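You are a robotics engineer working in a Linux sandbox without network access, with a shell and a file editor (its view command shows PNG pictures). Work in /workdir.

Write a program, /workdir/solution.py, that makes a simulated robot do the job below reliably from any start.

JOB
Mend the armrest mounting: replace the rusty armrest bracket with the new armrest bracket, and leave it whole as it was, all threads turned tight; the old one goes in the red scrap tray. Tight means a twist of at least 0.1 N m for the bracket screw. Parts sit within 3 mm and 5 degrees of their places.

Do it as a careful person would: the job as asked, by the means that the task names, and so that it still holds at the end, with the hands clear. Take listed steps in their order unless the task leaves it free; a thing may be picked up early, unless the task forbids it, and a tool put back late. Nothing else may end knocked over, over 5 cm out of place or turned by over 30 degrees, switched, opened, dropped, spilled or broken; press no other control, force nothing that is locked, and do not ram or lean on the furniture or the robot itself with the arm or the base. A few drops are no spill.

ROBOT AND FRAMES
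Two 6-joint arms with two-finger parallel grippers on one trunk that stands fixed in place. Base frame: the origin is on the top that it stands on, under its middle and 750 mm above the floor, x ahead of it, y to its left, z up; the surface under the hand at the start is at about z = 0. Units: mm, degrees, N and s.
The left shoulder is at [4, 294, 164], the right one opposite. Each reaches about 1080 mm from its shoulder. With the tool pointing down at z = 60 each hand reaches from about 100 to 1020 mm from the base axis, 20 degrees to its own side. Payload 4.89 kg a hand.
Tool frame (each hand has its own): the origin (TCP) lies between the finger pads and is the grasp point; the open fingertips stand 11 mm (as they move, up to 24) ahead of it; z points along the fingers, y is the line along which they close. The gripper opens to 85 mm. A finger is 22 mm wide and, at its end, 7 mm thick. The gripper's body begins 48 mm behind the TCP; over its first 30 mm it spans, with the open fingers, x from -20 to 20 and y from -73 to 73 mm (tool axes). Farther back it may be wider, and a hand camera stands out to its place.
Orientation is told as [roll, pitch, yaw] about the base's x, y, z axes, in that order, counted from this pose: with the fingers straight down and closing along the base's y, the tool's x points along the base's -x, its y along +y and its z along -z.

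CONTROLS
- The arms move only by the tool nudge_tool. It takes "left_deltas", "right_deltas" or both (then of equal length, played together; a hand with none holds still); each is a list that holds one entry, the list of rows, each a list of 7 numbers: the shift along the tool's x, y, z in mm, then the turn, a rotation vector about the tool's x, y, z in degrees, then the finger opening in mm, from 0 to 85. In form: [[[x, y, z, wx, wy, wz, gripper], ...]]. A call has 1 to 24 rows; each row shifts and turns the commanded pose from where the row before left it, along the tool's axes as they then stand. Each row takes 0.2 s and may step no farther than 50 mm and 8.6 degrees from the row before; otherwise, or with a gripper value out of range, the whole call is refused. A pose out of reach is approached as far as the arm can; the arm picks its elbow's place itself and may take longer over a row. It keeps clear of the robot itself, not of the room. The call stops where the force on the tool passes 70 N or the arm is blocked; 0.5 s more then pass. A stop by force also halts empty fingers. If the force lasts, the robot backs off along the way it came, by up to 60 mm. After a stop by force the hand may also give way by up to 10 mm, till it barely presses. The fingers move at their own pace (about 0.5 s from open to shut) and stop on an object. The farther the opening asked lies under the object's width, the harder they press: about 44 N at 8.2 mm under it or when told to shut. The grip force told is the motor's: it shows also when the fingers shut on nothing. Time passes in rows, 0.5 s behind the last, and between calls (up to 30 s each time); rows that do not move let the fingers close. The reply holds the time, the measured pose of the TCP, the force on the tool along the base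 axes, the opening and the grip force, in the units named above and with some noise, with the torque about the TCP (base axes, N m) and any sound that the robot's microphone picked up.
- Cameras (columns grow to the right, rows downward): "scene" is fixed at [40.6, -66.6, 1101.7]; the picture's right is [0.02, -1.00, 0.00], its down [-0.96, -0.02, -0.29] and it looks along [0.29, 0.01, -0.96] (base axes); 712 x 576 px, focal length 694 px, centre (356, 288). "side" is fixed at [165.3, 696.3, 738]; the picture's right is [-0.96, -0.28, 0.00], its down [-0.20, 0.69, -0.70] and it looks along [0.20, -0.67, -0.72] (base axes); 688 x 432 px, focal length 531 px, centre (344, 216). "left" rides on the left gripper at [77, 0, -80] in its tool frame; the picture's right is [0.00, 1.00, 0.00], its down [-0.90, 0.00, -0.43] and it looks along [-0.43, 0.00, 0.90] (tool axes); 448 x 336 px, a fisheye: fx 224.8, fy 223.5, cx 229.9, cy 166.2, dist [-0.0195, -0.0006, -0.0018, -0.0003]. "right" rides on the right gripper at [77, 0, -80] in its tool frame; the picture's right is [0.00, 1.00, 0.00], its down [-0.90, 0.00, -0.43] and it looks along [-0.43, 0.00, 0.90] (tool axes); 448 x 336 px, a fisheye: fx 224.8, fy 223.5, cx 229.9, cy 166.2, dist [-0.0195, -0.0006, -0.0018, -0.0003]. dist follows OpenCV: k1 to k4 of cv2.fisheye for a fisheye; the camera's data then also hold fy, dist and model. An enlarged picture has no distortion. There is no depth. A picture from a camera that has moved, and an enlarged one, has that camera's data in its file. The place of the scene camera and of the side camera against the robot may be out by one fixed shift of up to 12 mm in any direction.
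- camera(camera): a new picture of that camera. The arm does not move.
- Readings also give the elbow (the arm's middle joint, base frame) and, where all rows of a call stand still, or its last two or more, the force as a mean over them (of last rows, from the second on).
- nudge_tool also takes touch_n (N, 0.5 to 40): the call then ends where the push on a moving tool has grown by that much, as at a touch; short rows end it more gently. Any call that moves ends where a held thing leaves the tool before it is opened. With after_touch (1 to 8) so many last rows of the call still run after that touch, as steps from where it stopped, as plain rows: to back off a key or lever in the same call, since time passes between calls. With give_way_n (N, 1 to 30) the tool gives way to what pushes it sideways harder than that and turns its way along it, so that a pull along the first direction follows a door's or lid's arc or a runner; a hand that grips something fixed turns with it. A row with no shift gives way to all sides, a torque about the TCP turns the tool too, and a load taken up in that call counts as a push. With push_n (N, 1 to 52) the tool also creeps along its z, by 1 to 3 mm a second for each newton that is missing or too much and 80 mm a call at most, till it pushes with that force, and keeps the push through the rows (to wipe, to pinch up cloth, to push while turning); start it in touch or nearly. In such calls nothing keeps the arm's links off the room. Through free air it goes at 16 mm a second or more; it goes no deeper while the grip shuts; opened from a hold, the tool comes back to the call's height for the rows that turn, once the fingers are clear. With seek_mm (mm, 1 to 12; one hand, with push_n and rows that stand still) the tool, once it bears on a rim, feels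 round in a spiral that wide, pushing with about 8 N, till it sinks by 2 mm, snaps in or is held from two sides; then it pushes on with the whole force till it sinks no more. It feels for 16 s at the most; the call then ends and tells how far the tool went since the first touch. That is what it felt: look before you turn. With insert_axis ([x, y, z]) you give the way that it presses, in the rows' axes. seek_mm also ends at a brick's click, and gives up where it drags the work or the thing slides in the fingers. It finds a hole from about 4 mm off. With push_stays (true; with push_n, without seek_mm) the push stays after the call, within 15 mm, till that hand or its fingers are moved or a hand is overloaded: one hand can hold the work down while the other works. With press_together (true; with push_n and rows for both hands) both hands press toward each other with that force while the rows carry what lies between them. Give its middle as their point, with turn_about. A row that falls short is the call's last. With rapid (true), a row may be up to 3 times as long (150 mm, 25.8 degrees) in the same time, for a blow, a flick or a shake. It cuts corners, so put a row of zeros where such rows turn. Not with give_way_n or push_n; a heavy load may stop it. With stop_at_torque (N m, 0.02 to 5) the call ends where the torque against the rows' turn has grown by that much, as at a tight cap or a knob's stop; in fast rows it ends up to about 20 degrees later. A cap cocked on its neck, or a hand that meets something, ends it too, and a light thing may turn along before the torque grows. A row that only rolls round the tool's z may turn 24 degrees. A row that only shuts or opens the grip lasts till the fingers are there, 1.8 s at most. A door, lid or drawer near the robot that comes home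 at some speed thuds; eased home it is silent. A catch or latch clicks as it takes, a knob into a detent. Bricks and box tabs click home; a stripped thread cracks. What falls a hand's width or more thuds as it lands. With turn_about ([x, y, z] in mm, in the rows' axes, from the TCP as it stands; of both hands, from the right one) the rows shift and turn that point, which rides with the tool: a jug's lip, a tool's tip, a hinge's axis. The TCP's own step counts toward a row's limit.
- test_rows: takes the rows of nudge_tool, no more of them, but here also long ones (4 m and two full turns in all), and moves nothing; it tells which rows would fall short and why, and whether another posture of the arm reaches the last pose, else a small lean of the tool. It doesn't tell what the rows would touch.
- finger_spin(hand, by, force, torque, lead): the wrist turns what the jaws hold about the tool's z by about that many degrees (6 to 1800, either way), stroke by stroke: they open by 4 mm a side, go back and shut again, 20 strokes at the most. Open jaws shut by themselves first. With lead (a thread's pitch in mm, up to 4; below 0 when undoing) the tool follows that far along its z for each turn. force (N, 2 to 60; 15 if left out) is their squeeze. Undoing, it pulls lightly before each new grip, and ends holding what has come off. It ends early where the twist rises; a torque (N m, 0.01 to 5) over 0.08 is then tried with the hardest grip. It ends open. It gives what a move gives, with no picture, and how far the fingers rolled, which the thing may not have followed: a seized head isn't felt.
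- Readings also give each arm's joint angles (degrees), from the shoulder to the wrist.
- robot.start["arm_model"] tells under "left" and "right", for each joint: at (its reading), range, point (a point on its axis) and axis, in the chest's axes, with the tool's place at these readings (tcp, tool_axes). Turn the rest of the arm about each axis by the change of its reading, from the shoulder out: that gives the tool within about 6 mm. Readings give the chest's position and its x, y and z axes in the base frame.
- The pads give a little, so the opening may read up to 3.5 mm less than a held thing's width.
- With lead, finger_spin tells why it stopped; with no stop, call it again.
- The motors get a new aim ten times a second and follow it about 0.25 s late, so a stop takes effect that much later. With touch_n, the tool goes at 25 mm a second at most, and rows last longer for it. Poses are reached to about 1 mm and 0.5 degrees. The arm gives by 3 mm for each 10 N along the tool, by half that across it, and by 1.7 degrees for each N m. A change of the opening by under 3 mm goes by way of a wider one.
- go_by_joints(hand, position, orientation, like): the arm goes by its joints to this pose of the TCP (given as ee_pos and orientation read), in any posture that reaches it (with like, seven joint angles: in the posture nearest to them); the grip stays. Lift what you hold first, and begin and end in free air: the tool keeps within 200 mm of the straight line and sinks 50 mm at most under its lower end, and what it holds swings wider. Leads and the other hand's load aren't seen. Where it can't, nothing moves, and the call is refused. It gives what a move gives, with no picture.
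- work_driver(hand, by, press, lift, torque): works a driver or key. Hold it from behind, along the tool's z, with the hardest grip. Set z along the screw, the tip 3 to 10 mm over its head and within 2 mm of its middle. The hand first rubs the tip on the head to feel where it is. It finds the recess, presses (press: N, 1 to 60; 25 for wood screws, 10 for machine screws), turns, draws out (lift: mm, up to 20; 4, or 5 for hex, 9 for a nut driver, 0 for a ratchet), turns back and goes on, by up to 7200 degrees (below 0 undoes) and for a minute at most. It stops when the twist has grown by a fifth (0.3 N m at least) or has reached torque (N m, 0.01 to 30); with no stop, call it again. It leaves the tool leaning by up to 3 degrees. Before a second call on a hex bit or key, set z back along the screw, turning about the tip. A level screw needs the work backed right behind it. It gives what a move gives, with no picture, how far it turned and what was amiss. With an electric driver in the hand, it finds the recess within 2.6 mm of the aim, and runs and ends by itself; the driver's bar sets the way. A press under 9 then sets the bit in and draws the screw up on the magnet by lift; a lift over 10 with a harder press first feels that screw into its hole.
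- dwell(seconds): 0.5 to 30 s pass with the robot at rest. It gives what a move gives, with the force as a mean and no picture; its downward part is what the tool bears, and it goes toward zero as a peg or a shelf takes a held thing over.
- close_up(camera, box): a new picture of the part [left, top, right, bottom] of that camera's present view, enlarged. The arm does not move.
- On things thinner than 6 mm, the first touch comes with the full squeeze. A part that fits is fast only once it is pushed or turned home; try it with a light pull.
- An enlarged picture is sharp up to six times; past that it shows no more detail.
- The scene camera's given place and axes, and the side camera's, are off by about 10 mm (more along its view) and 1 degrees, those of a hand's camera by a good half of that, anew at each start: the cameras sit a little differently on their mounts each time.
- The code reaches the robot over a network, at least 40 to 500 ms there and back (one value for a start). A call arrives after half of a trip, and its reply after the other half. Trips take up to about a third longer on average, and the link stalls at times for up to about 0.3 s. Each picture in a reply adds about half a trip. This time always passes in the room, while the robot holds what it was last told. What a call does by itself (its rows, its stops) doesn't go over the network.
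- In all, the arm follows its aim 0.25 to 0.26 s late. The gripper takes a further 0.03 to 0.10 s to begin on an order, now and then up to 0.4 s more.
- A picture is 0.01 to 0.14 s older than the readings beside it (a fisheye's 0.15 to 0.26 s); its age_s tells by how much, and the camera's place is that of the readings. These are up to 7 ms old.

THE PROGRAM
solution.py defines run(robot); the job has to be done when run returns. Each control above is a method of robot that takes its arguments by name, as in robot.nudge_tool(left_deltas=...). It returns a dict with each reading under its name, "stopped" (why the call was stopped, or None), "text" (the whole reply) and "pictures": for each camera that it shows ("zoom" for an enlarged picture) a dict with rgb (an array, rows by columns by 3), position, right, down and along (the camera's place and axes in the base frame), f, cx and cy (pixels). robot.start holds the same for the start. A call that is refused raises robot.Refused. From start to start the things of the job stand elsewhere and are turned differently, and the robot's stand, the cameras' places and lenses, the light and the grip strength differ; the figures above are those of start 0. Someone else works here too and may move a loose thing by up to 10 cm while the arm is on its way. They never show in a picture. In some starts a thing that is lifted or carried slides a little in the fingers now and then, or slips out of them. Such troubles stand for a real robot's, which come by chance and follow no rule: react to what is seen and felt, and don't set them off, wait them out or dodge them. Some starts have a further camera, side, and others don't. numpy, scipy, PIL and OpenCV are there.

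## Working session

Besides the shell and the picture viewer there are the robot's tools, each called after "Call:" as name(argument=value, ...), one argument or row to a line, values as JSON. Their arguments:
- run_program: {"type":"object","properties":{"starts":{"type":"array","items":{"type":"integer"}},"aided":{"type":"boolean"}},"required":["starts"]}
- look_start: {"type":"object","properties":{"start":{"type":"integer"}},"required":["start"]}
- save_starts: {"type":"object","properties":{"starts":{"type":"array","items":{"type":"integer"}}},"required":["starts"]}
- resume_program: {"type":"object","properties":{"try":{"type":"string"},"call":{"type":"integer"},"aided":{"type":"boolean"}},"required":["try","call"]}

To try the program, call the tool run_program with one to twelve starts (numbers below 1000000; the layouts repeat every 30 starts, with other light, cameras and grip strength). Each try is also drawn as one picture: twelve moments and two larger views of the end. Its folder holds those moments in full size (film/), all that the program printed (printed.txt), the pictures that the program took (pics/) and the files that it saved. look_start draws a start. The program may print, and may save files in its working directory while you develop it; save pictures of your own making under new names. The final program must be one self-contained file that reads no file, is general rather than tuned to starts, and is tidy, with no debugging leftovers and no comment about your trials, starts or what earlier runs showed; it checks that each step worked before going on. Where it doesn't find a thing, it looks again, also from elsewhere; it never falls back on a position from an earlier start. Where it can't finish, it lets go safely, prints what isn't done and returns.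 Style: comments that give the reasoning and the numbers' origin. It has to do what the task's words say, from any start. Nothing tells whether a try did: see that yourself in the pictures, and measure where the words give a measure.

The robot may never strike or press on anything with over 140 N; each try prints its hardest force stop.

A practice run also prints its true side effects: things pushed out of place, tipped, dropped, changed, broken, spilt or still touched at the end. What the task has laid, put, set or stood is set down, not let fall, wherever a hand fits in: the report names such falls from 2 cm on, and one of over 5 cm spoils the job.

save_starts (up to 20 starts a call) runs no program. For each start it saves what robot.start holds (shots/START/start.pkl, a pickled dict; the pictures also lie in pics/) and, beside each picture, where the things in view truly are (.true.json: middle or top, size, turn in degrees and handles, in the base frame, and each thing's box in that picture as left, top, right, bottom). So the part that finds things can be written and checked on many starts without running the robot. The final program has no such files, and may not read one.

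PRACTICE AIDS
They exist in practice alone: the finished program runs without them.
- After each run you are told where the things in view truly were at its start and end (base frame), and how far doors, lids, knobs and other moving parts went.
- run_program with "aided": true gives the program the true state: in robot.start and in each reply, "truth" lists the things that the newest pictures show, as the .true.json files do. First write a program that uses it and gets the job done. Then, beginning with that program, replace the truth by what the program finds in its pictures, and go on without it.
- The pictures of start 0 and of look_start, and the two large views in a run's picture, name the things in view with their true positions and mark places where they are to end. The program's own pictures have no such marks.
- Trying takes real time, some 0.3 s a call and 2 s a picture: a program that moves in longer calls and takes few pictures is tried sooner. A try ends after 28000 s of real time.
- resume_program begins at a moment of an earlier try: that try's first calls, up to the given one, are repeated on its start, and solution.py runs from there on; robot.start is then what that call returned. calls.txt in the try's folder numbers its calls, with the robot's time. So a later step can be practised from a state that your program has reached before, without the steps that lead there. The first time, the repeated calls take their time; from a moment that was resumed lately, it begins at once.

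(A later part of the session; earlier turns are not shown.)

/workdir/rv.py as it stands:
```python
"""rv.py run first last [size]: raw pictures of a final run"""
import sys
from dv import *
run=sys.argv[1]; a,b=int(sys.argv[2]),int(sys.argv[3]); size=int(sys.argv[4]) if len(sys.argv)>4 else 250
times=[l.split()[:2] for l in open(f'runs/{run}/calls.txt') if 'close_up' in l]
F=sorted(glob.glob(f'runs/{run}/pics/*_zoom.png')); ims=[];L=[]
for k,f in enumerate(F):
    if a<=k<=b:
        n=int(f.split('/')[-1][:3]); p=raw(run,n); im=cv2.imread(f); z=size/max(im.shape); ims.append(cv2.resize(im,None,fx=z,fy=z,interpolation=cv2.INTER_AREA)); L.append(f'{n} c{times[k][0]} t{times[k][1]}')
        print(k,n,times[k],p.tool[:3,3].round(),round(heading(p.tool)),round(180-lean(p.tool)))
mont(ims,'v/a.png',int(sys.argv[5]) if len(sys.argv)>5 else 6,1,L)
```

```bash
cd /workdir && sed -n 262,372p src/f_job.py
```

```text
        inside = between(self.survey(self.tray, 340), self.survey(self.rusty, 340))
        if abs(inside[0]) > 30 or abs(inside[1]) > 50:
            raise Trouble('the rusty bracket is not in the tray')

    def fit_new(self):
        def vantage(mount):
            # Held across its socket the bracket leaves the view free under the camera, else ahead of the fingers.
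            if self.width > 45:
                return mount @ shift(0, 50, 45) @ inv(self.grip)
            return self.camera.vantage(mount[:3, 3], 215, heading(mount @ inv(self.grip)), 1.5)

        if not self.load and norm(between(self.mount.pose, self.new.pose)[:2]) < 12:
            self.press(self.mount.pose @ shift(y=-12))  # it was let go on the pins, and may hang there cocked
            if self.on_pins():
                return
        if not self.load:
            self.pick(self.new, NEW_GRASPS, 45)
            self.lift(max(35, REST_Z + 40 - self.new.pose[2, 3]))
            # Near the arm's foot the shoulder's housing overhangs the plate's end, so the bracket is drawn out first.
            if norm(self.new.pose[:2, 3] - self.arm.foot) < 300:
                self.arm.move(shift(max(0, 240 - self.new.pose[0, 3])) @ self.arm.aim, pace=15)
        self.set_down(self.find(self.mount, vantage), PIN_TOP + PLATE, 4, force=6)
        if not self.on_pins():
            raise Trouble('the new bracket is not in its place')

    def on_pins(self):
        """Whether the new bracket lies in its place. If so, it stands for the mount from now on."""
        pose = self.survey(self.new)
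        miss = between(self.mount.pose, pose)
        if norm(miss[:3]) > 2.5 or norm(miss[3:]) > 3:
            return False
        self.mount.shape, self.mount.pose = NEW, at_height(level(pose[:3, 3], heading(pose)), MOUNT_Z)
        return True

    # --------------------------------------------------------------- the screws

    def over_hole(self, base, hole):
        """Brings the fingers over a hole, and gives the hole's pose as seen from there."""
        def vantage(pose):
            # The fingers hide what lies ahead of them, so they stand past the thing's middle.
            x, y, z = (pose @ hole)[:3, 3]
            return level([max(x, pose[0, 3] + 30), y, z + 65]) @ DOWN
        return level((self.find(base, vantage) @ hole)[:3, 3])

    def screw_in(self, hole, height):
        """The pose of the screw that stands in this hole, upright or leaning, with its head at this height, or None."""
        pivot = raised(hole, -3)
        guesses = [pivot @ tilt @ shift(z=height + 3) for tilt in tilts(7, 14, 21, 29, 37)]
        pose = locate(SCREW, self.camera.take(guesses[0][:3, 3], 14), guesses, 5, [1, 1, 0, 3, 3, 0], 0.66)
        return pose if pose is not None and norm(apply(pose, [0, 0, -height - 3]) - pivot[:3, 3]) < 2.5 else None

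    def see_load(self, last, pads):
        if self.load.shape is not SCREW:
            return super().see_load(last, pads)
        # A screw is too small for its size to tell its distance, so its depth in the fingers is kept.
        picture, head = self.camera.take(apply(last, SCREW.points), 6), shift(z=-HEAD_HEIGHT / 2)

        def support(result):
            """A tilt that hides the shank behind the head has fewer edges to match, so their share would mislead."""
            return Edges(picture, SCREW, result[0], 0.1).support(result[0])

        def best(guesses, radius, count, doubt):
            starts = [last] + [hit for hit, _ in search(SCREW, picture, guesses, radius, count)]
            return max((fit(SCREW, picture, start, [1, 1, 0, doubt, doubt, 0]) for start in starts), key=support)

        result = best([last], 2.5, 3, 1.5)
        if result[1] < 0.72:
            tilted = best([last @ head @ tilt @ inv(head) for tilt in tilts(8, 16, 24, 32, 40)], 6, 12, 4)
            result = tilted if support(tilted) > 1.2 * support(result) else result
        pose, share = result
        if share < 0.55:
            return None
        # The tip is seen to about 2 mm, no better than the grip tells it, so only a clear change counts.
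        moved = norm(apply(pose - last, SCREW_TIP)) > 3 or lean(inv(last) @ pose) > 8
        return pose if moved else last

    def at_home(self, screw):
        """The pose of a screw that stands in the hole in which it was left. Else None, and it counts as strayed."""
        if screw not in self.homes:
            return None
        base, head = self.homes[screw]
        self.arm.opening = 11 + SCREW_PLAY
        for yaw in (0, -35):
            hole = self.over_hole(base, at_height(head, 0))
            screw.pose = raised(hole, head[2, 3])
            self.go(raised(hole, 50) @ turn(z=yaw) @ DOWN)
            seen = self.screw_in(hole, head[2, 3])
            if seen is not None:
                return seen
        del self.homes[screw]
        return None

    def take_screw(self, screw):
        """Sees to it that the screw hangs upright in the fingers."""
        if self.load and self.attempt >= 2:  # it sits badly, so it is better taken anew
            self.lay_out()
        for _ in range(5):
            seen = None if self.load else self.at_home(screw)
            if seen is not None:
                if lean(seen) > UPRIGHT:  # fingers that shut along its lean stand it up
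                    screw.pose = screw.pose @ turn(z=bearing(seen[:3, 2]) % 180 - 90)
                    self.arm.opening = 26
                self.seize(screw, screw.pose @ SCREW_GRASP, 11, SCREW_SQUEEZE)
                self.lift(22)
                del self.homes[screw]
            elif not self.load:
                self.recover(screw)
            if lean(DOWN @ self.grip) < 20:
                return
            if lean(STAND_UP @ self.grip) < 22 and apply(self.grip, SCREW_TIP)[0] < -16:  # 5 mm past the pads
                self.stand_up(screw)
```

```bash
cd /workdir && python3 rv.py 062_start417 0 200 10 >/tmp/o.txt; tail -18 /tmp/o.txt; N=$(wc -l </tmp/o.txt); python3 rv.py 062_start417 $((N-15)) $((N-1)) 400 4 >/dev/null
```

```text
50 241 ['207', '311.8'] [356.  66. 145.] -180 0
51 255 ['220', '331.1'] [330. 392. 284.] 0 1
52 256 ['221', '331.7'] [330. 392. 284.] 0 1
53 261 ['226', '336.3'] [265. 355.  95.] 0 8
54 274 ['238', '352.4'] [310. 391. 285.] 0 0
55 277 ['241', '354.6'] [310. 418. 282.] 0 0
56 280 ['244', '359.1'] [230. 263. 100.] 0 1
57 297 ['260', '379.5'] [269. 221. 104.] 0 0
58 300 ['263', '383.5'] [275. 162. 420.] 0 0
59 301 ['264', '387.0'] [275. 162. 420.] 0 0
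60 307 ['269', '396.5'] [250. 315.  91.] -180 14
61 318 ['280', '406.2'] [253. 316.  90.] -180 14
62 331 ['292', '422.4'] [250. 316.  93.] 0 18
63 343 ['303', '433.4'] [252. 317.  91.] 0 19
64 355 ['315', '450.5'] [253. 315.  91.] -179 18
65 367 ['326', '461.3'] [252. 317.  90.] -180 18
66 382 ['340', '487.0'] [253. 316.  91.] 0 22
67 394 ['352', '504.3'] [250. 308.  92.] -180 15
```

View /workdir/v/a.png

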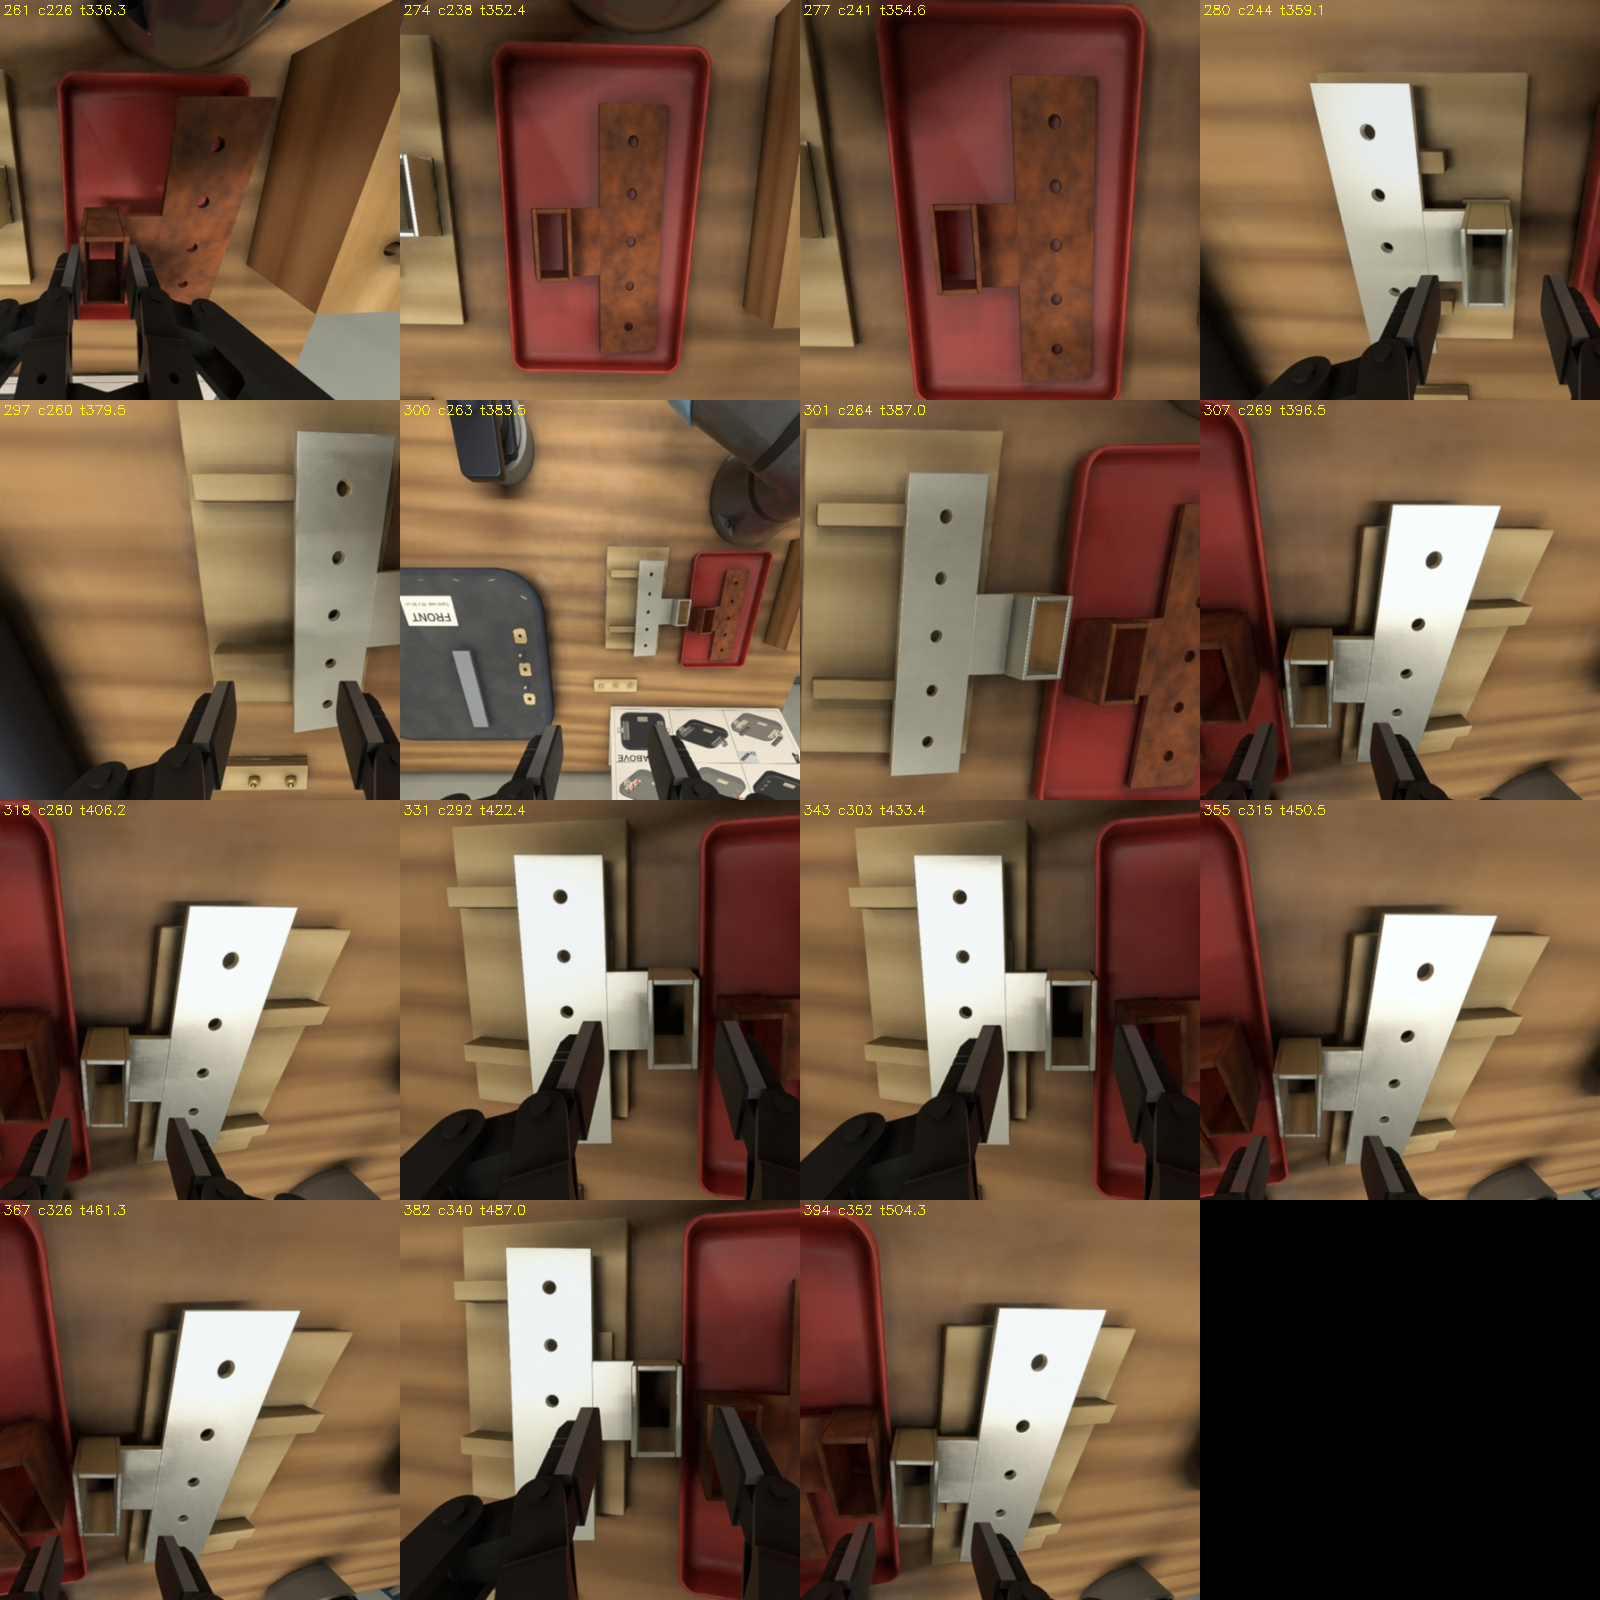

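```bash
cd /workdir && cat src/a_geo.py src/b_shapes.py
```

```text
"""Replace the rusty armrest bracket of a seat by the new one.

Order of work: cover off, screws undone with the electric driver and stood in
their block, rusty bracket into the red tray, new bracket onto the pins, screws
in and driven tight, cover on.

The left hand does the work; the right one only pushes the driver's bar across.
Every place comes from the left hand's camera: a thing is found by its outline
and colours, then its edge model is fitted to the picture. The same fit tells
how a thing sits in the fingers, so a slide there is allowed for. Lengths are in
mm, angles in degrees, poses are 4 x 4 matrices in the base frame.
"""
from functools import cache
from itertools import product

import cv2
import numpy as np
from scipy.optimize import least_squares
from scipy.spatial import ConvexHull
from scipy.spatial.transform import Rotation


class Trouble(Exception):
    """A step did not go as it should; it may be begun again with a new look."""


class Unfinished(Exception):
    """A step has failed too often, and the job cannot go on."""


# --------------------------------------------------------------------- poses

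def shift(x=0.0, y=0.0, z=0.0):
    pose = np.eye(4)
    pose[:3, 3] = x, y, z
    return pose


def turn(x=0.0, y=0.0, z=0.0):
    """The turn by a rotation vector."""
    pose = np.eye(4)
    pose[:3, :3] = Rotation.from_rotvec([x, y, z], degrees=True).as_matrix()
    return pose


def step(six):
    """A shift and a rotation vector, as in a row of nudge_tool, as a pose."""
    return shift(*six[:3]) @ turn(*six[3:])


def between(first, second):
    """The step that leads from one pose to another, in the axes of the first."""
    change = inv(first) @ second
    return np.r_[change[:3, 3], Rotation.from_matrix(change[:3, :3]).as_rotvec(degrees=True)]


def apply(pose, points):
    return np.asarray(points, float) @ pose[:3, :3].T + pose[:3, 3]


def unit(vectors):
    return vectors / (norm(vectors, axis=-1, keepdims=True) + 1e-12)


def wrap(angle):
    return (angle + 180.0) % 360.0 - 180.0


def heading(pose):
    """The turn about the vertical, read from the y axis (a hand's closing line)."""
    return np.degrees(np.arctan2(-pose[0, 1], pose[1, 1]))


def lean(pose):
    """The angle between a thing's z axis and the vertical."""
    return np.degrees(np.arccos(np.clip(pose[2, 2], -1, 1)))


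def level(point, yaw=0.0):
    return shift(*point) @ turn(z=yaw)


def raised(pose, by):
    return shift(z=by) @ pose


def at_height(pose, z):
    return raised(pose, z - pose[2, 3])


def crossing(lines):
    """The point nearest to some lines (each a point and a unit direction), and by how much they miss it."""
    across = [np.eye(3) - np.outer(way, way) for _, way in lines]
    place = np.linalg.solve(sum(across), sum(a @ point for a, (point, _) in zip(across, lines)))
    return place, max(norm(np.cross(place - point, way)) for point, way in lines)


def bearing(vector):
    return np.degrees(np.arctan2(vector[1], vector[0]))


inv, norm = np.linalg.inv, np.linalg.norm
DOWN = turn(y=180)  # the tool's axes at the orientation [0, 0, 0]


# -------------------------------------------------------------------- shapes

class Solid:
    """A convex body, given by its corners."""

    def __init__(self, corners):
        self.hull = ConvexHull(corners)
        self.planes = np.unique(self.hull.equations.round(6), axis=0)

    def hides(self, points, eye):
        """For which points the line of sight to the eye passes through this body."""
        sight = eye - points
        height = (points + 0.3 * unit(sight)) @ self.planes[:, :3].T + self.planes[:, 3]
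        rate = sight @ self.planes[:, :3].T + 1e-9
        enters = np.where(rate < 0, -height / rate, 0).max(axis=-1)
        leaves = np.where(rate > 0, -height / rate, 1).min(axis=-1)
        return np.maximum(enters, 0) < np.minimum(leaves, 1)

    def holds(self, points, margin):
        """Which points lie in this body or within `margin` of its faces."""
        return np.all(points @ self.planes[:, :3].T + self.planes[:, 3] < margin, axis=1)

    def edges(self):
        """The two ends of each edge and the normals of the two faces that meet in it."""
        hull = self.hull
        for face, neighbours in enumerate(hull.neighbors):
            for corner, other in enumerate(neighbours):
                normals = hull.equations[[face, other], :3]
                if other > face and normals[0] @ normals[1] < 0.9999:
                    yield (*hull.points[np.delete(hull.simplices[face], corner)], *normals)


class Shape:
    """What a camera can see of a thing.

    solids: its convex parts. marks: closed lines on its faces (holes, print), each
    with the face's normal. patches: points, and the colour that they show from above.
    spacing: the distance between its edge points, which also sets how finely it is searched for.
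    tolerance: how far its real edges may lie from these.
    """

    def __init__(self, solids, marks=(), patches=(), spacing=3.0, tolerance=0.4):
        self.solids, self.patches, self.spacing, self.tolerance = solids, patches, spacing, tolerance
        lines = [(*edge, owner) for owner, solid in enumerate(solids) for edge in solid.edges()]
        lines += [(a, b, normal, normal, -1) for loop, normal in marks for a, b in sides(loop)]
        samples = [(point, unit(b - a), front, back, owner, length / spacing)
                   for a, b, front, back, owner in lines for point, length in spread(a, b, spacing)]
        self.points, self.tangents, self.front, self.back, self.owner, lengths = map(np.array, zip(*samples))
        # Two faces that meet at under 50 degrees show no line, except as an outline.
        self.sharp = (np.sum(self.front * self.back, axis=1) < 0.64) | (self.owner < 0)
        # Marks are flat, so neither shade nor a side face shifts them: they count more.
        self.weights = lengths * np.where(self.owner < 0, 3.0, 1.0)

    def visible(self, eye):
        """The indices of the edge points that an eye (in the shape's frame) sees as edges."""
        sight = unit(eye - self.points)
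        front, back = np.sum(sight * self.front, axis=1), np.sum(sight * self.back, axis=1)
        index = np.flatnonzero((front * back < 0) | (self.sharp & (np.minimum(front, back) > 0.1)))
        for owner, solid in enumerate(self.solids):
            index = index[(self.owner[index] == owner) | ~solid.hides(self.points[index], eye)]
        return index


def sides(loop):
    return zip(loop, np.roll(loop, -1, axis=0))


def spread(a, b, spacing):
    """Points along a line, each with the length that it stands for."""
    count = max(1, round(norm(b - a) / spacing))
    return [(a + (b - a) * (k + 0.5) / count, norm(b - a) / count) for k in range(count)]


def circle(radius, x=0.0, y=0.0, z=0.0, corners=24):
    angles = np.arange(corners) * 2 * np.pi / corners
    return np.column_stack([radius * np.cos(angles), radius * np.sin(angles), 0 * angles]) + [x, y, z]


def oblong(half_x, half_y, y=0.0, z=0.0, rounding=0.0):
    quarters = circle(rounding, corners=12)
    loop = []
    for k, (sx, sy) in enumerate(((1, 1), (-1, 1), (-1, -1), (1, -1))):
        arc = quarters[np.arange(3 * k, 3 * k + 4) % 12] if rounding else quarters[:1]
        loop.append(arc + [sx * (half_x - rounding), y + sy * (half_y - rounding), z])
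    return np.vstack(loop)


def box(xs, ys, zs):
    return Solid([(x, y, z) for x in xs for y in ys for z in zs])


def turned(profile, x=0.0):
    """A round body from (radius, z) pairs."""
    return Solid(np.vstack([circle(radius, x, 0, z) for radius, z in profile]))


def dots(xs, ys, z):
    return np.array([(x, y, z) for x in xs for y in ys], float)


def fingertip(gap):
    """How far the fingertips stand ahead of the TCP; they swing on links 57 mm long."""
    return 24.3 - 57 + np.sqrt(57 ** 2 - (gap / 2 - 5.5) ** 2)


def gripper_solids(gap):
    """The parts of the gripper that can get in its own camera's way, in the tool frame."""
    tip, inner = fingertip(gap), gap / 2
    solids = [box((-38, 38), (-45, 45), (-120, -55))]
    for side in (-1, 1):
        solids.append(box((-11.5, 11.5), (side * (inner + 0.6), side * (inner + 15)), (tip - 40, tip + 0.5)))
        knuckle = dots((-20, 20), (side * (inner + 8), side * (inner + 34)), tip - 34)
        solids.append(Solid(np.vstack([knuckle, dots((-21, 21), (side * 4, side * 70), -70)])))
    return solids


@cache
def hand_points(gap):
    """Points on the edges of the gripper and of its camera's housing, in the tool frame."""
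    return Shape(gripper_solids(gap) + [box((55, 100), (-25, 25), (-110, -60))], spacing=5).points


# Colours, as ranges of red/green and of blue/green that hold under any light.
GREY = ((0.85, 1.12), (0.88, 1.3))
WOOD = ((1.08, 1.45), (0.55, 0.85))
RUST = ((1.3, 2.6), (0.6, 1.1))
RED = ((1.9, 20.0), (0.7, 1.5))
GREEN = ((0.02, 0.6), (0.2, 0.9))
YELLOW = ((1.1, 1.7), (0.01, 0.4))
BRASS = ((0.95, 1.3), (0.3, 0.85))

# The parts' sizes, measured in calibrated close pictures. A bracket's frame lies
# in its middle hole on top of the plate, x along the holes, y toward the socket.
# The "mount" is the frame of a bracket that sits on the seat. The cover's frame
# lies in its open underside, that of any other thing in the middle of its top.
UP = np.array([0.0, 0.0, 1.0])
SCREW_HOLES, PIN_HOLES, BLOCK_HOLES = (-66.0, 0.0, 66.0), (-33.0, 33.0), (-34.0, 0.0, 34.0)
PLATE, PIN_TOP, COVER_HEIGHT, BLOCK_HEIGHT, BLOCK_BORE = 5.0, 11.0, 17.0, 12.0, 7.5
SCREW_LENGTH, HEAD_HEIGHT, THREAD = 15.0, 4.0, 6.5  # THREAD: how far a screw turns in
SOCKET_Y, SOCKET_TOP, SOCKET_BOTTOM = 61.0, 25.0, -17.0
DRIVER_LENGTH, BAR_DEPTH, STAND_BORE = 220.0, 118.0, 64.0
# Heights over the table.
MOUNT_Z, SEAT_Z, REST_Z, TRAY_Z, TRAY_FLOOR, DRIVER_Z, STAND_Z = 75.0, 70.0, 33.0, 25.0, 4.0, 226.0, 70.0
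# On a flat top a bracket lies on its plate's far edge and its socket: 12 mm in 72.
LYING = shift(z=8.9) @ turn(x=9.5)

BRACKET_SOLIDS = [box((-88, 88), (-24, 24), (-PLATE, 0)), box((-24, 24), (24, 48), (-PLATE, 0)),
                  box((-24, 24), (48, 74), (SOCKET_BOTTOM, SOCKET_TOP))]


def bracket(colour):
    return Shape(BRACKET_SOLIDS, marks=[(circle(3.9, x), UP) for x in SCREW_HOLES + PIN_HOLES],
                 patches=[(dots(range(-70, 71, 20), (-19, 19), 0), colour),
                          (dots((-15, 0, 15), (30, 38), 0), colour)])


def driver():
    """A yellow body with a black cross on top and a black pad on two sides, its nose and its shaft."""
    rings = [(5.5 * (1 - np.sin(a)), 5.5 * (1 - np.cos(a))) for a in np.radians([0, 30, 60, 85])]
    body = Solid(np.vstack([oblong(20.7 - inset, 20.7 - inset, z=z, rounding=5.51 - inset)
                            for inset, depth in rings for z in (0.3 - depth, depth - 108.3)]))
    cross = np.vstack([apply(turn(z=90 * k), [(5, -1, 0.4), (5, 1, 0.4), (1, 1, 0.4)]) for k in range(4)])
    pad = np.array([(21.1, 12.85, -30), (21.1, -12.85, -30), (21.1, -12.85, -102), (21.1, 12.85, -102)])
    return Shape([body, turned([(14, -108), (14, -124), (5, -134)]), turned([(3.2, -134), (3.2, -208)])],
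                 marks=[(cross, UP)] + [(pad * [side, 1, 1], np.array([side, 0, 0])) for side in (-1, 1)],
                 patches=[(dots((-12, 12), (-12, 12), 0), YELLOW)])


NEW, RUSTY, DRIVER = bracket(GREY), bracket(RUST), driver()
COVER = Shape([box((-84, 84), (-16, 16), (0, COVER_HEIGHT))],
              patches=[(dots(range(-70, 71, 20), (-8, 8), COVER_HEIGHT), GREY)])
COVERED = Shape(BRACKET_SOLIDS + COVER.solids, patches=COVER.patches + RUSTY.patches[1:])
# The bare seat shows its two pins, and three threaded inserts in patches of bare wood.
BARE = Shape([turned([(3, -PLATE), (3, PIN_TOP - 1.5), (1.8, PIN_TOP)], x) for x in PIN_HOLES],
             marks=[(circle(radius, x, z=-PLATE), UP) for x in SCREW_HOLES for radius in (3.6, 5.1)], spacing=2,
             patches=[(np.vstack([circle(8, x, z=-PLATE, corners=4) for x in SCREW_HOLES]), WOOD),
                      (dots((-45, -22, 22, 45), (-8, 8), -PLATE), GREY)])
# The seat, in the mount's frame; its side bulges.
SEAT = Shape([Solid(np.vstack([oblong(180 - inset, 200 - inset, -155, z, rounding=90 - inset)
                               for z, inset in ((-PLATE, 10), (-18, 0), (-50, 0), (-MOUNT_Z, 14))]))], spacing=50)
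BLOCK = Shape([box((-50, 50), (-16, 16), (-BLOCK_HEIGHT, 0))], marks=[(circle(3.9, x), UP) for x in BLOCK_HOLES],
              patches=[(dots((-44, -17, 17, 44), (-9, 9), 0), WOOD)])
TRAY = Shape([Solid(np.vstack([oblong(110, 70, rounding=12), oblong(105, 65, z=-TRAY_Z, rounding=8)]))],
             patches=[(dots((-90, -45, 0, 45, 90), (-50, 0, 50), -12), RED)], spacing=6, tolerance=1.0)
# The stand's frame lies in the electric driver's hole.
STAND = Shape([box((-53, 137), (-35, 35), (-STAND_Z, 0))], marks=[(circle(5.3), UP)], spacing=4,
              patches=[(dots((-40, -20, 20), (-22, 0, 22), 0), WOOD)])
SCREW = Shape([turned([(4.27, 0), (5.5, -1.3), (5.5, -HEAD_HEIGHT)]),
               turned([(2.95, -HEAD_HEIGHT), (2.95, 1.6 - SCREW_LENGTH), (1.6, -SCREW_LENGTH)])],
              marks=[(circle(4.27), UP)], patches=[(circle(3.8, corners=8), BRASS)], spacing=0.45, tolerance=0.15)
```

```bash
cd /workdir && cat src/d_arm.py; cat hooks.py; cat mk.sh; cat sub.py
```

```text
# -------------------------------------------------------------------- moving

# From the arm's model: the wrist lies 242 mm behind the TCP, in a plane 134 mm beside
# the first axis. With the wrist under 200 mm from that axis the shoulder swings in under it.
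WRIST, ARM_OFFSET, NEAREST = np.array([0, 0, -242.0]), 134.0, 200.0


def ceiling(distance):
    """How high the TCP gets with the wrist this far out: the shoulder's height, 790 mm of arm, a level link."""
    return 164 + np.sqrt(max(790 ** 2 - (distance - 110) ** 2, 0)) + WRIST[2]


class Arm:
    """One arm: its readings, and its moves as rows of nudge_tool."""

    def __init__(self, robot, side):
        self.robot, self.side = robot, side
        self.foot = np.array(robot.start['arm_model'][side]['point'][0][:2])  # the upright first axis
        self.sound = ''  # the last thing heard
        self.read(robot.start)
        self.aim = self.pose  # the commanded pose, from which rows count
        self.opening = min(85.0, self.gap)

    def read(self, reply):
        self.pose = shift(*reply[self.side + '_ee_pos'])
        self.pose[:3, :3] = Rotation.from_euler('xyz', reply[self.side + '_orientation'], degrees=True).as_matrix()
        self.pose = self.pose @ DOWN
        self.gap = reply[self.side + '_finger_gap']
        self.force, self.torque = reply[self.side + '_wrist_force'], reply[self.side + '_ft_torque']
        self.roll = reply[self.side + '_joint angles'][6]
        self.sound = next((line for line in reply['text'].splitlines() if line.startswith('heard')), self.sound)

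    def rows(self, poses):
        return [[*map(float, between(a, b)), float(self.opening)] for a, b in zip([self.aim] + poses, poses)]

    def nudge(self, poses, **options):
        """Plays one row to each pose. Tells whether a touch ended it; a stop not asked for is a Trouble."""
        try:
            reply = self.robot.nudge_tool(**{self.side + '_deltas': [self.rows(poses)]}, **options)
        except self.robot.Refused as refusal:
            raise Trouble(f'a move was refused: {refusal}') from None
        self.read(reply)
        stop = reply['stopped'] or ''
        touched = 'as much as was asked' in stop
        # The hand scatters by half a millimetre round its aim, so a small miss is believed only in part.
        miss = self.pose[:3, 3] - poses[-1][:3, 3]
        self.aim = shift(*(-0.65 * miss if norm(miss) < 1.5 and not stop else 0 * miss)) @ self.pose
        if stop and not touched and 'seek_mm' not in options:
            raise Trouble(stop)
        return touched

    def move(self, *poses, pace=45.0, touch=None):
        """Goes through the poses in straight lines, `pace` mm a row. Tells whether it touched."""
        path = []
        for start, end in zip((self.aim,) + poses, poses):
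            change = between(start, end)
            count = int(max(norm(change[:3]) / pace, norm(change[3:]) / 7.5)) + 1
            path += [start @ step(change * (k + 1) / count) for k in range(count)]
        if pace > 10:
            path.append(path[-1])  # time to come to rest
        # A further call begins with the last one's end again, since the hand may have lagged behind it.
        for first in range(0, max(len(path) - 1, 1), 23):
            if self.nudge(path[first:first + 24], **({'touch_n': touch} if touch else {})):
                return True
        # A long move may end up to 2 % of its length off, and a short one makes that up.
        if 5 < norm(between(self.pose, poses[-1])) < 20 and not touch:
            self.nudge([poses[-1]] * 2)
        if norm(between(self.pose, poses[-1])) > 8:
            raise Trouble('the hand has not got to where it was sent')
        return False

    def rise(self, by, pace=10.0):
        self.move(raised(self.aim, by), pace=pace)

    def bring(self, point, goal, **options):
        """Shifts the hand, without turning it, so that a point of the tool frame comes to `goal`."""
        return self.move(shift(*(goal - apply(self.aim, point))) @ self.aim, **options)

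    def fingers(self, opening):
        self.opening = opening
        self.nudge([self.aim])

    def polar(self, pose):
        """The wrist's distance and bearing from the first axis, and the last joint's angle."""
        out = apply(pose, WRIST)[:2] - self.foot
        slant = np.degrees(np.arcsin(ARM_OFFSET / max(norm(out), ARM_OFFSET)))
        return np.array([norm(out), bearing(out), wrap(heading(pose) - bearing(out) - slant)])

    def wrist_line(self, pose):
        """Points along the level housing, 39 mm in radius, that joins the forearm to the wrist."""
        across = apply(turn(z=heading(pose) - self.polar(pose)[2]), [0, 1, 0])
        joint = apply(pose, WRIST) + 100 * unit(np.cross(across, pose[:3, 2]))
        return joint + np.outer(np.linspace(0, ARM_OFFSET + 20, 8), across)

    def route(self, goal, height):
        """Poses that lead to `goal`: up, round the arm's foot at that height or more, and down.

        The hand turns the way that keeps the last joint within its range.
        """
        start, end = self.polar(self.aim), self.polar(goal)
        start[2] = self.roll + wrap(start[2] - self.roll)
        tilts = [turn(z=-heading(pose)) @ shift(*-pose[:3, 3]) @ pose for pose in (self.aim, goal)]
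        top = max(self.aim[2, 3], goal[2, 3])
        count = int(max(abs(end[1] - start[1]) / 20, abs(end[2] - start[2]) / 60)) + 1
        poses = []
        for share in np.linspace(0, 1, count + 1):
            distance, angle, roll = start + share * (end - start)
            slant = np.degrees(np.arcsin(ARM_OFFSET / max(distance, ARM_OFFSET)))
            pose = turn(z=roll + angle + slant) @ tilts[0] @ step(share * between(*tilts))
            wrist = self.foot + apply(turn(z=angle), [distance, 0, 0])[:2]
            poses.append(shift(*(wrist - apply(pose, WRIST)[:2]), max(height, min(top, ceiling(distance)))) @ pose)
        return poses + [goal]

    def reaches(self, goal, height):
        """Whether the arm gets to `goal`, with its shoulder clear of what stands under the hand."""
        if self.polar(goal)[0] < NEAREST:
            return False
        try:
            reply = self.robot.test_rows(**{self.side + '_deltas': [self.rows(self.route(goal, height))]})
        except self.robot.Refused:
            return False
        return 'every row is in reach' in reply['text']


class Camera:
    """A hand's camera."""

    def __init__(self, arm):
        self.arm, self.lens = arm, arm.robot.start['pictures'][arm.side]
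        self.offset = inv(arm.pose) @ told_pose(self.lens)
        self.mount = np.zeros(6)
        # The darker pixels of the picture's lower third are the gripper. In neutral light its red/green is 1.04
        # and its blue/green 0.95, and brighter things take on four fifths of the cast that it shows.
        lower = self.lens['rgb'][-110:-15, 60:-60].reshape(-1, 3).astype(float)
        gripper = lower[np.argsort(lower.sum(axis=1))][len(lower) // 10:len(lower) * 4 // 9]
        self.cast = 0.8 * (hue(gripper.mean(axis=0)) - np.log([1.04, 0.95]))

    def pose(self):
        return self.arm.pose @ self.offset @ step(self.mount)

    def take(self, points, margin=0.0):
        """An enlarged picture of these points and `margin` mm round them."""
        lens = self.lens
        local = apply(inv(self.pose()), np.atleast_2d(points))
        angle = np.arctan2(norm(local[:, :2], axis=1), local[:, 2])[:, None]
        pixels = unit(local[:, :2]) * lens['f'] * angle * (1 + lens['dist'][0] * angle ** 2) + [lens['cx'], lens['cy']]
        extra = lens['f'] * np.arctan(margin / norm(local, axis=1))[:, None]
        size = np.array(lens['rgb'].shape[1::-1]) - 1
        low, high = np.clip([(pixels - extra).min(axis=0), (pixels + extra).max(axis=0)], 0, size)
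        # A box of 76 pixels is the sixfold enlargement; past 330 the picture's rim is drawn out.
        half = np.clip((high - low) / 2, 38, [170, 165])
        middle = np.clip((low + high) / 2, half, size - half)
        corners = [int(c) for c in np.r_[middle - half, middle + half]]
        reply = self.arm.robot.close_up(camera=self.arm.side, box=corners)
        return Picture(reply['pictures']['zoom'], self.arm.pose, self.arm.gap, self.mount, self.cast)

    def vantage(self, point, distance, yaw=0.0, slant=20.0, pitch=0.0):
        """The hand pose from which the point is seen `slant` degrees from the hand's axis.

        25 degrees is the picture's middle; the fingertips begin at about 33.
        """
        sight = apply(turn(y=-slant), [0, 0, distance])
        return level(point, yaw) @ turn(y=-pitch) @ DOWN @ shift(*-(self.offset[:3, 3] + sight))


# ---------------------------------------------------------------- dev hooks
import pickle, time
np.set_printoptions(precision=1, suppress=True, linewidth=200)
class Spy:
    def __init__(s, robot):
        s.robot = robot; s.start = robot.start; s.last = robot.start; s.Refused = robot.Refused; s.n = 0; s.calls = 0; s.truth = robot.start.get('truth'); s.tag = ''
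        if 'left' not in s.start.get('pictures', {}):
            s.start = dict(s.start, pictures={h: robot.camera(camera=h)['pictures'][h] for h in ('left', 'right')})
        if 'arm_model' not in s.start: s.start['arm_model'] = dict(left=dict(point=[[60, 420, 0]]), right=dict(point=[[60, -420, 0]]))
    def __getattr__(s, name):
        def call(**k):
            r = getattr(s.robot, name)(**k); s.calls += 1
            if 'left_ee_pos' in r: s.last = r
            if name == 'close_up':
                s.n += 1; s.truth = r.get('truth'); p = r['pictures']['zoom']
                d = dict(p, last={a: b for a, b in s.last.items() if a not in ('pictures', 'truth')}, truth=s.truth, mount=MOUNT[0], cast=CAST[k['camera']], side=k['camera'])
                d['rgb'] = cv2.imencode('.png', p['rgb'])[1]
                pickle.dump(d, open('p%03d.pkl' % s.n, 'wb'))
            elif name != 'test_rows':
                for l in r['text'].split('\n'):
                    if l.startswith('heard'): print('      >', l, 't', r['t'])
                    elif 'leant' in l or 'out of reach' in l: print('NOTE', l[:150])
            return r
        return call
    def st(s, tag='', h='left'):
        l = s.last; print('     ', tag, 't', l['t'], l[h+'_ee_pos'], l[h+'_orientation'], 'F', l[h+'_wrist_force'], 'T', l[h+'_ft_torque'], 'gap', l[h+'_finger_gap'], (l['stopped'] or '')[-40:] if tag not in ('touch',) else '')
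MOUNT = [np.zeros(6)]
SPY = [None]; CAST = {}
_cinit = Camera.__init__
def cinit(self, arm): _cinit(self, arm); CAST[arm.side] = self.cast
Camera.__init__ = cinit
NAMES = {id(v): k for k, v in list(globals().items()) if isinstance(v, Shape)}
def true_poses(shape):
    n = NAMES[id(shape)]; out = []
    for t in SPY[0].truth or []:
        if 'centre' not in t: continue
        c = np.array(t['centre'], float); y = t.get('yaw', 0); m = t['name']
        if (m == 'armrest bracket' and n == 'NEW') or (m == 'rusty armrest bracket' and n in ('RUSTY', 'COVERED')): out.append((c, (0, 25, 4), t))
        if m == 'screw cover' and n == 'COVER': out.append((c, (0, 0, 8.5), t))
        if m == 'screw block' and n == 'BLOCK': out.append((c, (0, 0, -6), t))
        if m == 'red scrap tray' and n == 'TRAY': out.append((c, (0, 0, -12.5), t))
        if m == 'tool block' and n == 'STAND': out.append((c, (42, 0, -35), t))
        if m == 'typist seat' and n == 'BARE': out.append((c, (0, -155, -32), t))
        if m == 'bracket screw' and n == 'SCREW': out.append((c, (0, 0, -7.5), t))
        if m == 'electric cross screwdriver shaft' and n == 'DRIVER' and t.get('pivot'): out.append((np.array(t['pivot'], float), (0, 0, -220), t))
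    return out
_fit = fit; LASTFIT = []
def fit(*a, **k):
    r = _fit(*a, **k); LASTFIT.append(round(float(r[1]), 2)); return r
_locate = locate; LOG = []
def locate(shape, picture, guesses, radius, doubt, *more):
    LASTFIT.clear(); t0 = time.process_time(); pose = _locate(shape, picture, guesses, radius, doubt, *more); n = NAMES[id(shape)]; s = SPY[0]
    LOG.append(dict(n=s.n, shape=n, pose=pose, guesses=guesses, radius=radius, doubt=doubt, screens=[(p, [k for k, v in globals().items() if isinstance(v, Shape) and so in v.solids][:1]) for p, so in picture.screens[5:]]))
    pickle.dump(LOG, open('log.pkl', 'wb'))
    ref = pose if pose is not None else guesses[0]; T = sorted(true_poses(shape), key=lambda o: norm(apply(ref, o[1]) - o[0]))
    e = 'err %s tilt %s/%.0f' % (apply(ref, T[0][1]) - T[0][0], T[0][2].get('tilt'), lean(ref)) if T else ''
    tints = [round(picture.tint(apply(ref, p), c), 1) for p, c in shape.patches]
    print('   p%03d' % s.n, n, 'OK' if pose is not None else 'NONE', ref[:3, 3], '%.1f' % heading(ref), [LASTFIT[0], max(LASTFIT)], tints, e)
    return pose
_calibrate = calibrate
def calibrate(*a):
    r = _calibrate(*a); MOUNT[0] = r[0]; print('   calib', r[0], r[1][:3, 3], round(r[2], 2)); return r
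_nudge = Arm.nudge; MOVES = []
def nudge(self, poses, **o):
    g0 = self.gap; a0 = self.aim; p0 = self.pose
    try: r = _nudge(self, poses, **o)
    except Trouble: SPY[0].st('STOP', self.side); raise
    MOVES.append((self.side, a0, p0, poses[-1], self.pose, len(poses), o, r, SPY[0].last['t'], self.force))
    if r or 'push_n' in o or (len(poses) == 1 and g0 - self.gap > 3): SPY[0].st('touch' if r else 'push' if o else 'grip', self.side)
    return r
Arm.nudge = nudge
_release = Handler.release
def release(self, pose):
    print('      release: off', between(pose, self.arm.pose @ self.grip)); _release(self, pose)
Handler.release = release
_run = run
def run(robot):
    import builtins, io, traceback
    SPY[0] = Spy(robot); f = open('dev.txt', 'w'); P = builtins.print
    def pr(*a, **k):
        text = ' '.join(map(str, a))
        if not text.startswith(' '): text += '   [t %.0f, call %d]' % (SPY[0].last['t'], SPY[0].calls)
        P(text, file=f, flush=True)
        if not text.startswith((' ', 'done')): P(text[:170])
    globals()['print'] = pr
    try: _run(SPY[0])
    except Exception: pr(' ' + traceback.format_exc()); pr('CRASH', traceback.format_exc().split('\n')[-2])
    pickle.dump(MOVES, open('moves.pkl', 'wb'))
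_drive_in = Job.drive_in
def drive_in(self):
    n = len(MOVES); r = _drive_in(self); print('      in:', ' '.join('%.1f/%.0f' % (m[4][2, 3], m[9][2]) for m in MOVES[n:]), 'T', self.arm.torque, r); return r
Job.drive_in = drive_in
_run_screw = Job.run_screw
def run_screw(self, screw, mount, inward):
    r = _run_screw(self, screw, mount, inward)
    if not r: print('MISS of the bit')
    return r
Job.run_screw = run_screw
_match = match_brass
def match_brass(shape, pictures, guesses, radius):
    pose = _match(shape, pictures, guesses, radius); s = SPY[0]; ref = pose if pose is not None else guesses[0]
    T = sorted(true_poses(shape), key=lambda o: norm(apply(ref, o[1]) - o[0]))
    print('   p%03d' % s.n, 'BRASS', 'OK' if pose is not None else 'NONE', ref[:3, 3], 'tilt %.0f' % lean(ref), 'to %.0f' % bearing(-ref[:3, 2]), 'err %s tilt %s' % (apply(ref, T[0][1]) - T[0][0], T[0][2].get('tilt')) if T else '')
    return pose
_drive_out = Job.drive_out
def _say(name):
    f = getattr(Job, name)
    def g(self, *a): print('    --', name, 't', SPY[0].last['t'], 'call', SPY[0].calls); return f(self, *a)
    setattr(Job, name, g)
for _n in ('recover', 'lay_out', 'stand_up'): _say(_n)
#!/bin/sh
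cd /workdir; if [ "$1" = final ]; then cat src/[a-f]_*.py > solution.py; else cat src/[a-f]_*.py hooks.py > solution.py; fi; python3 -m pyflakes solution.py 2>/dev/null; python3 -c "import solution" && wc -l solution.py
def sub(f,a,b):
    s=open(f).read(); assert s.count(a)==1,(f,a,s.count(a)); open(f,'w').write(s.replace(a,b))
def cut(f,a,b,new):
    s=open(f).read(); i=s.index(a); j=s.index(b,i); open(f,'w').write(s[:i]+new+s[j:])
G,S,C,A,H,J=['src/'+n+'.py' for n in ('a_geo','b_shapes','c_eye','d_arm','e_handler','f_job')]
```

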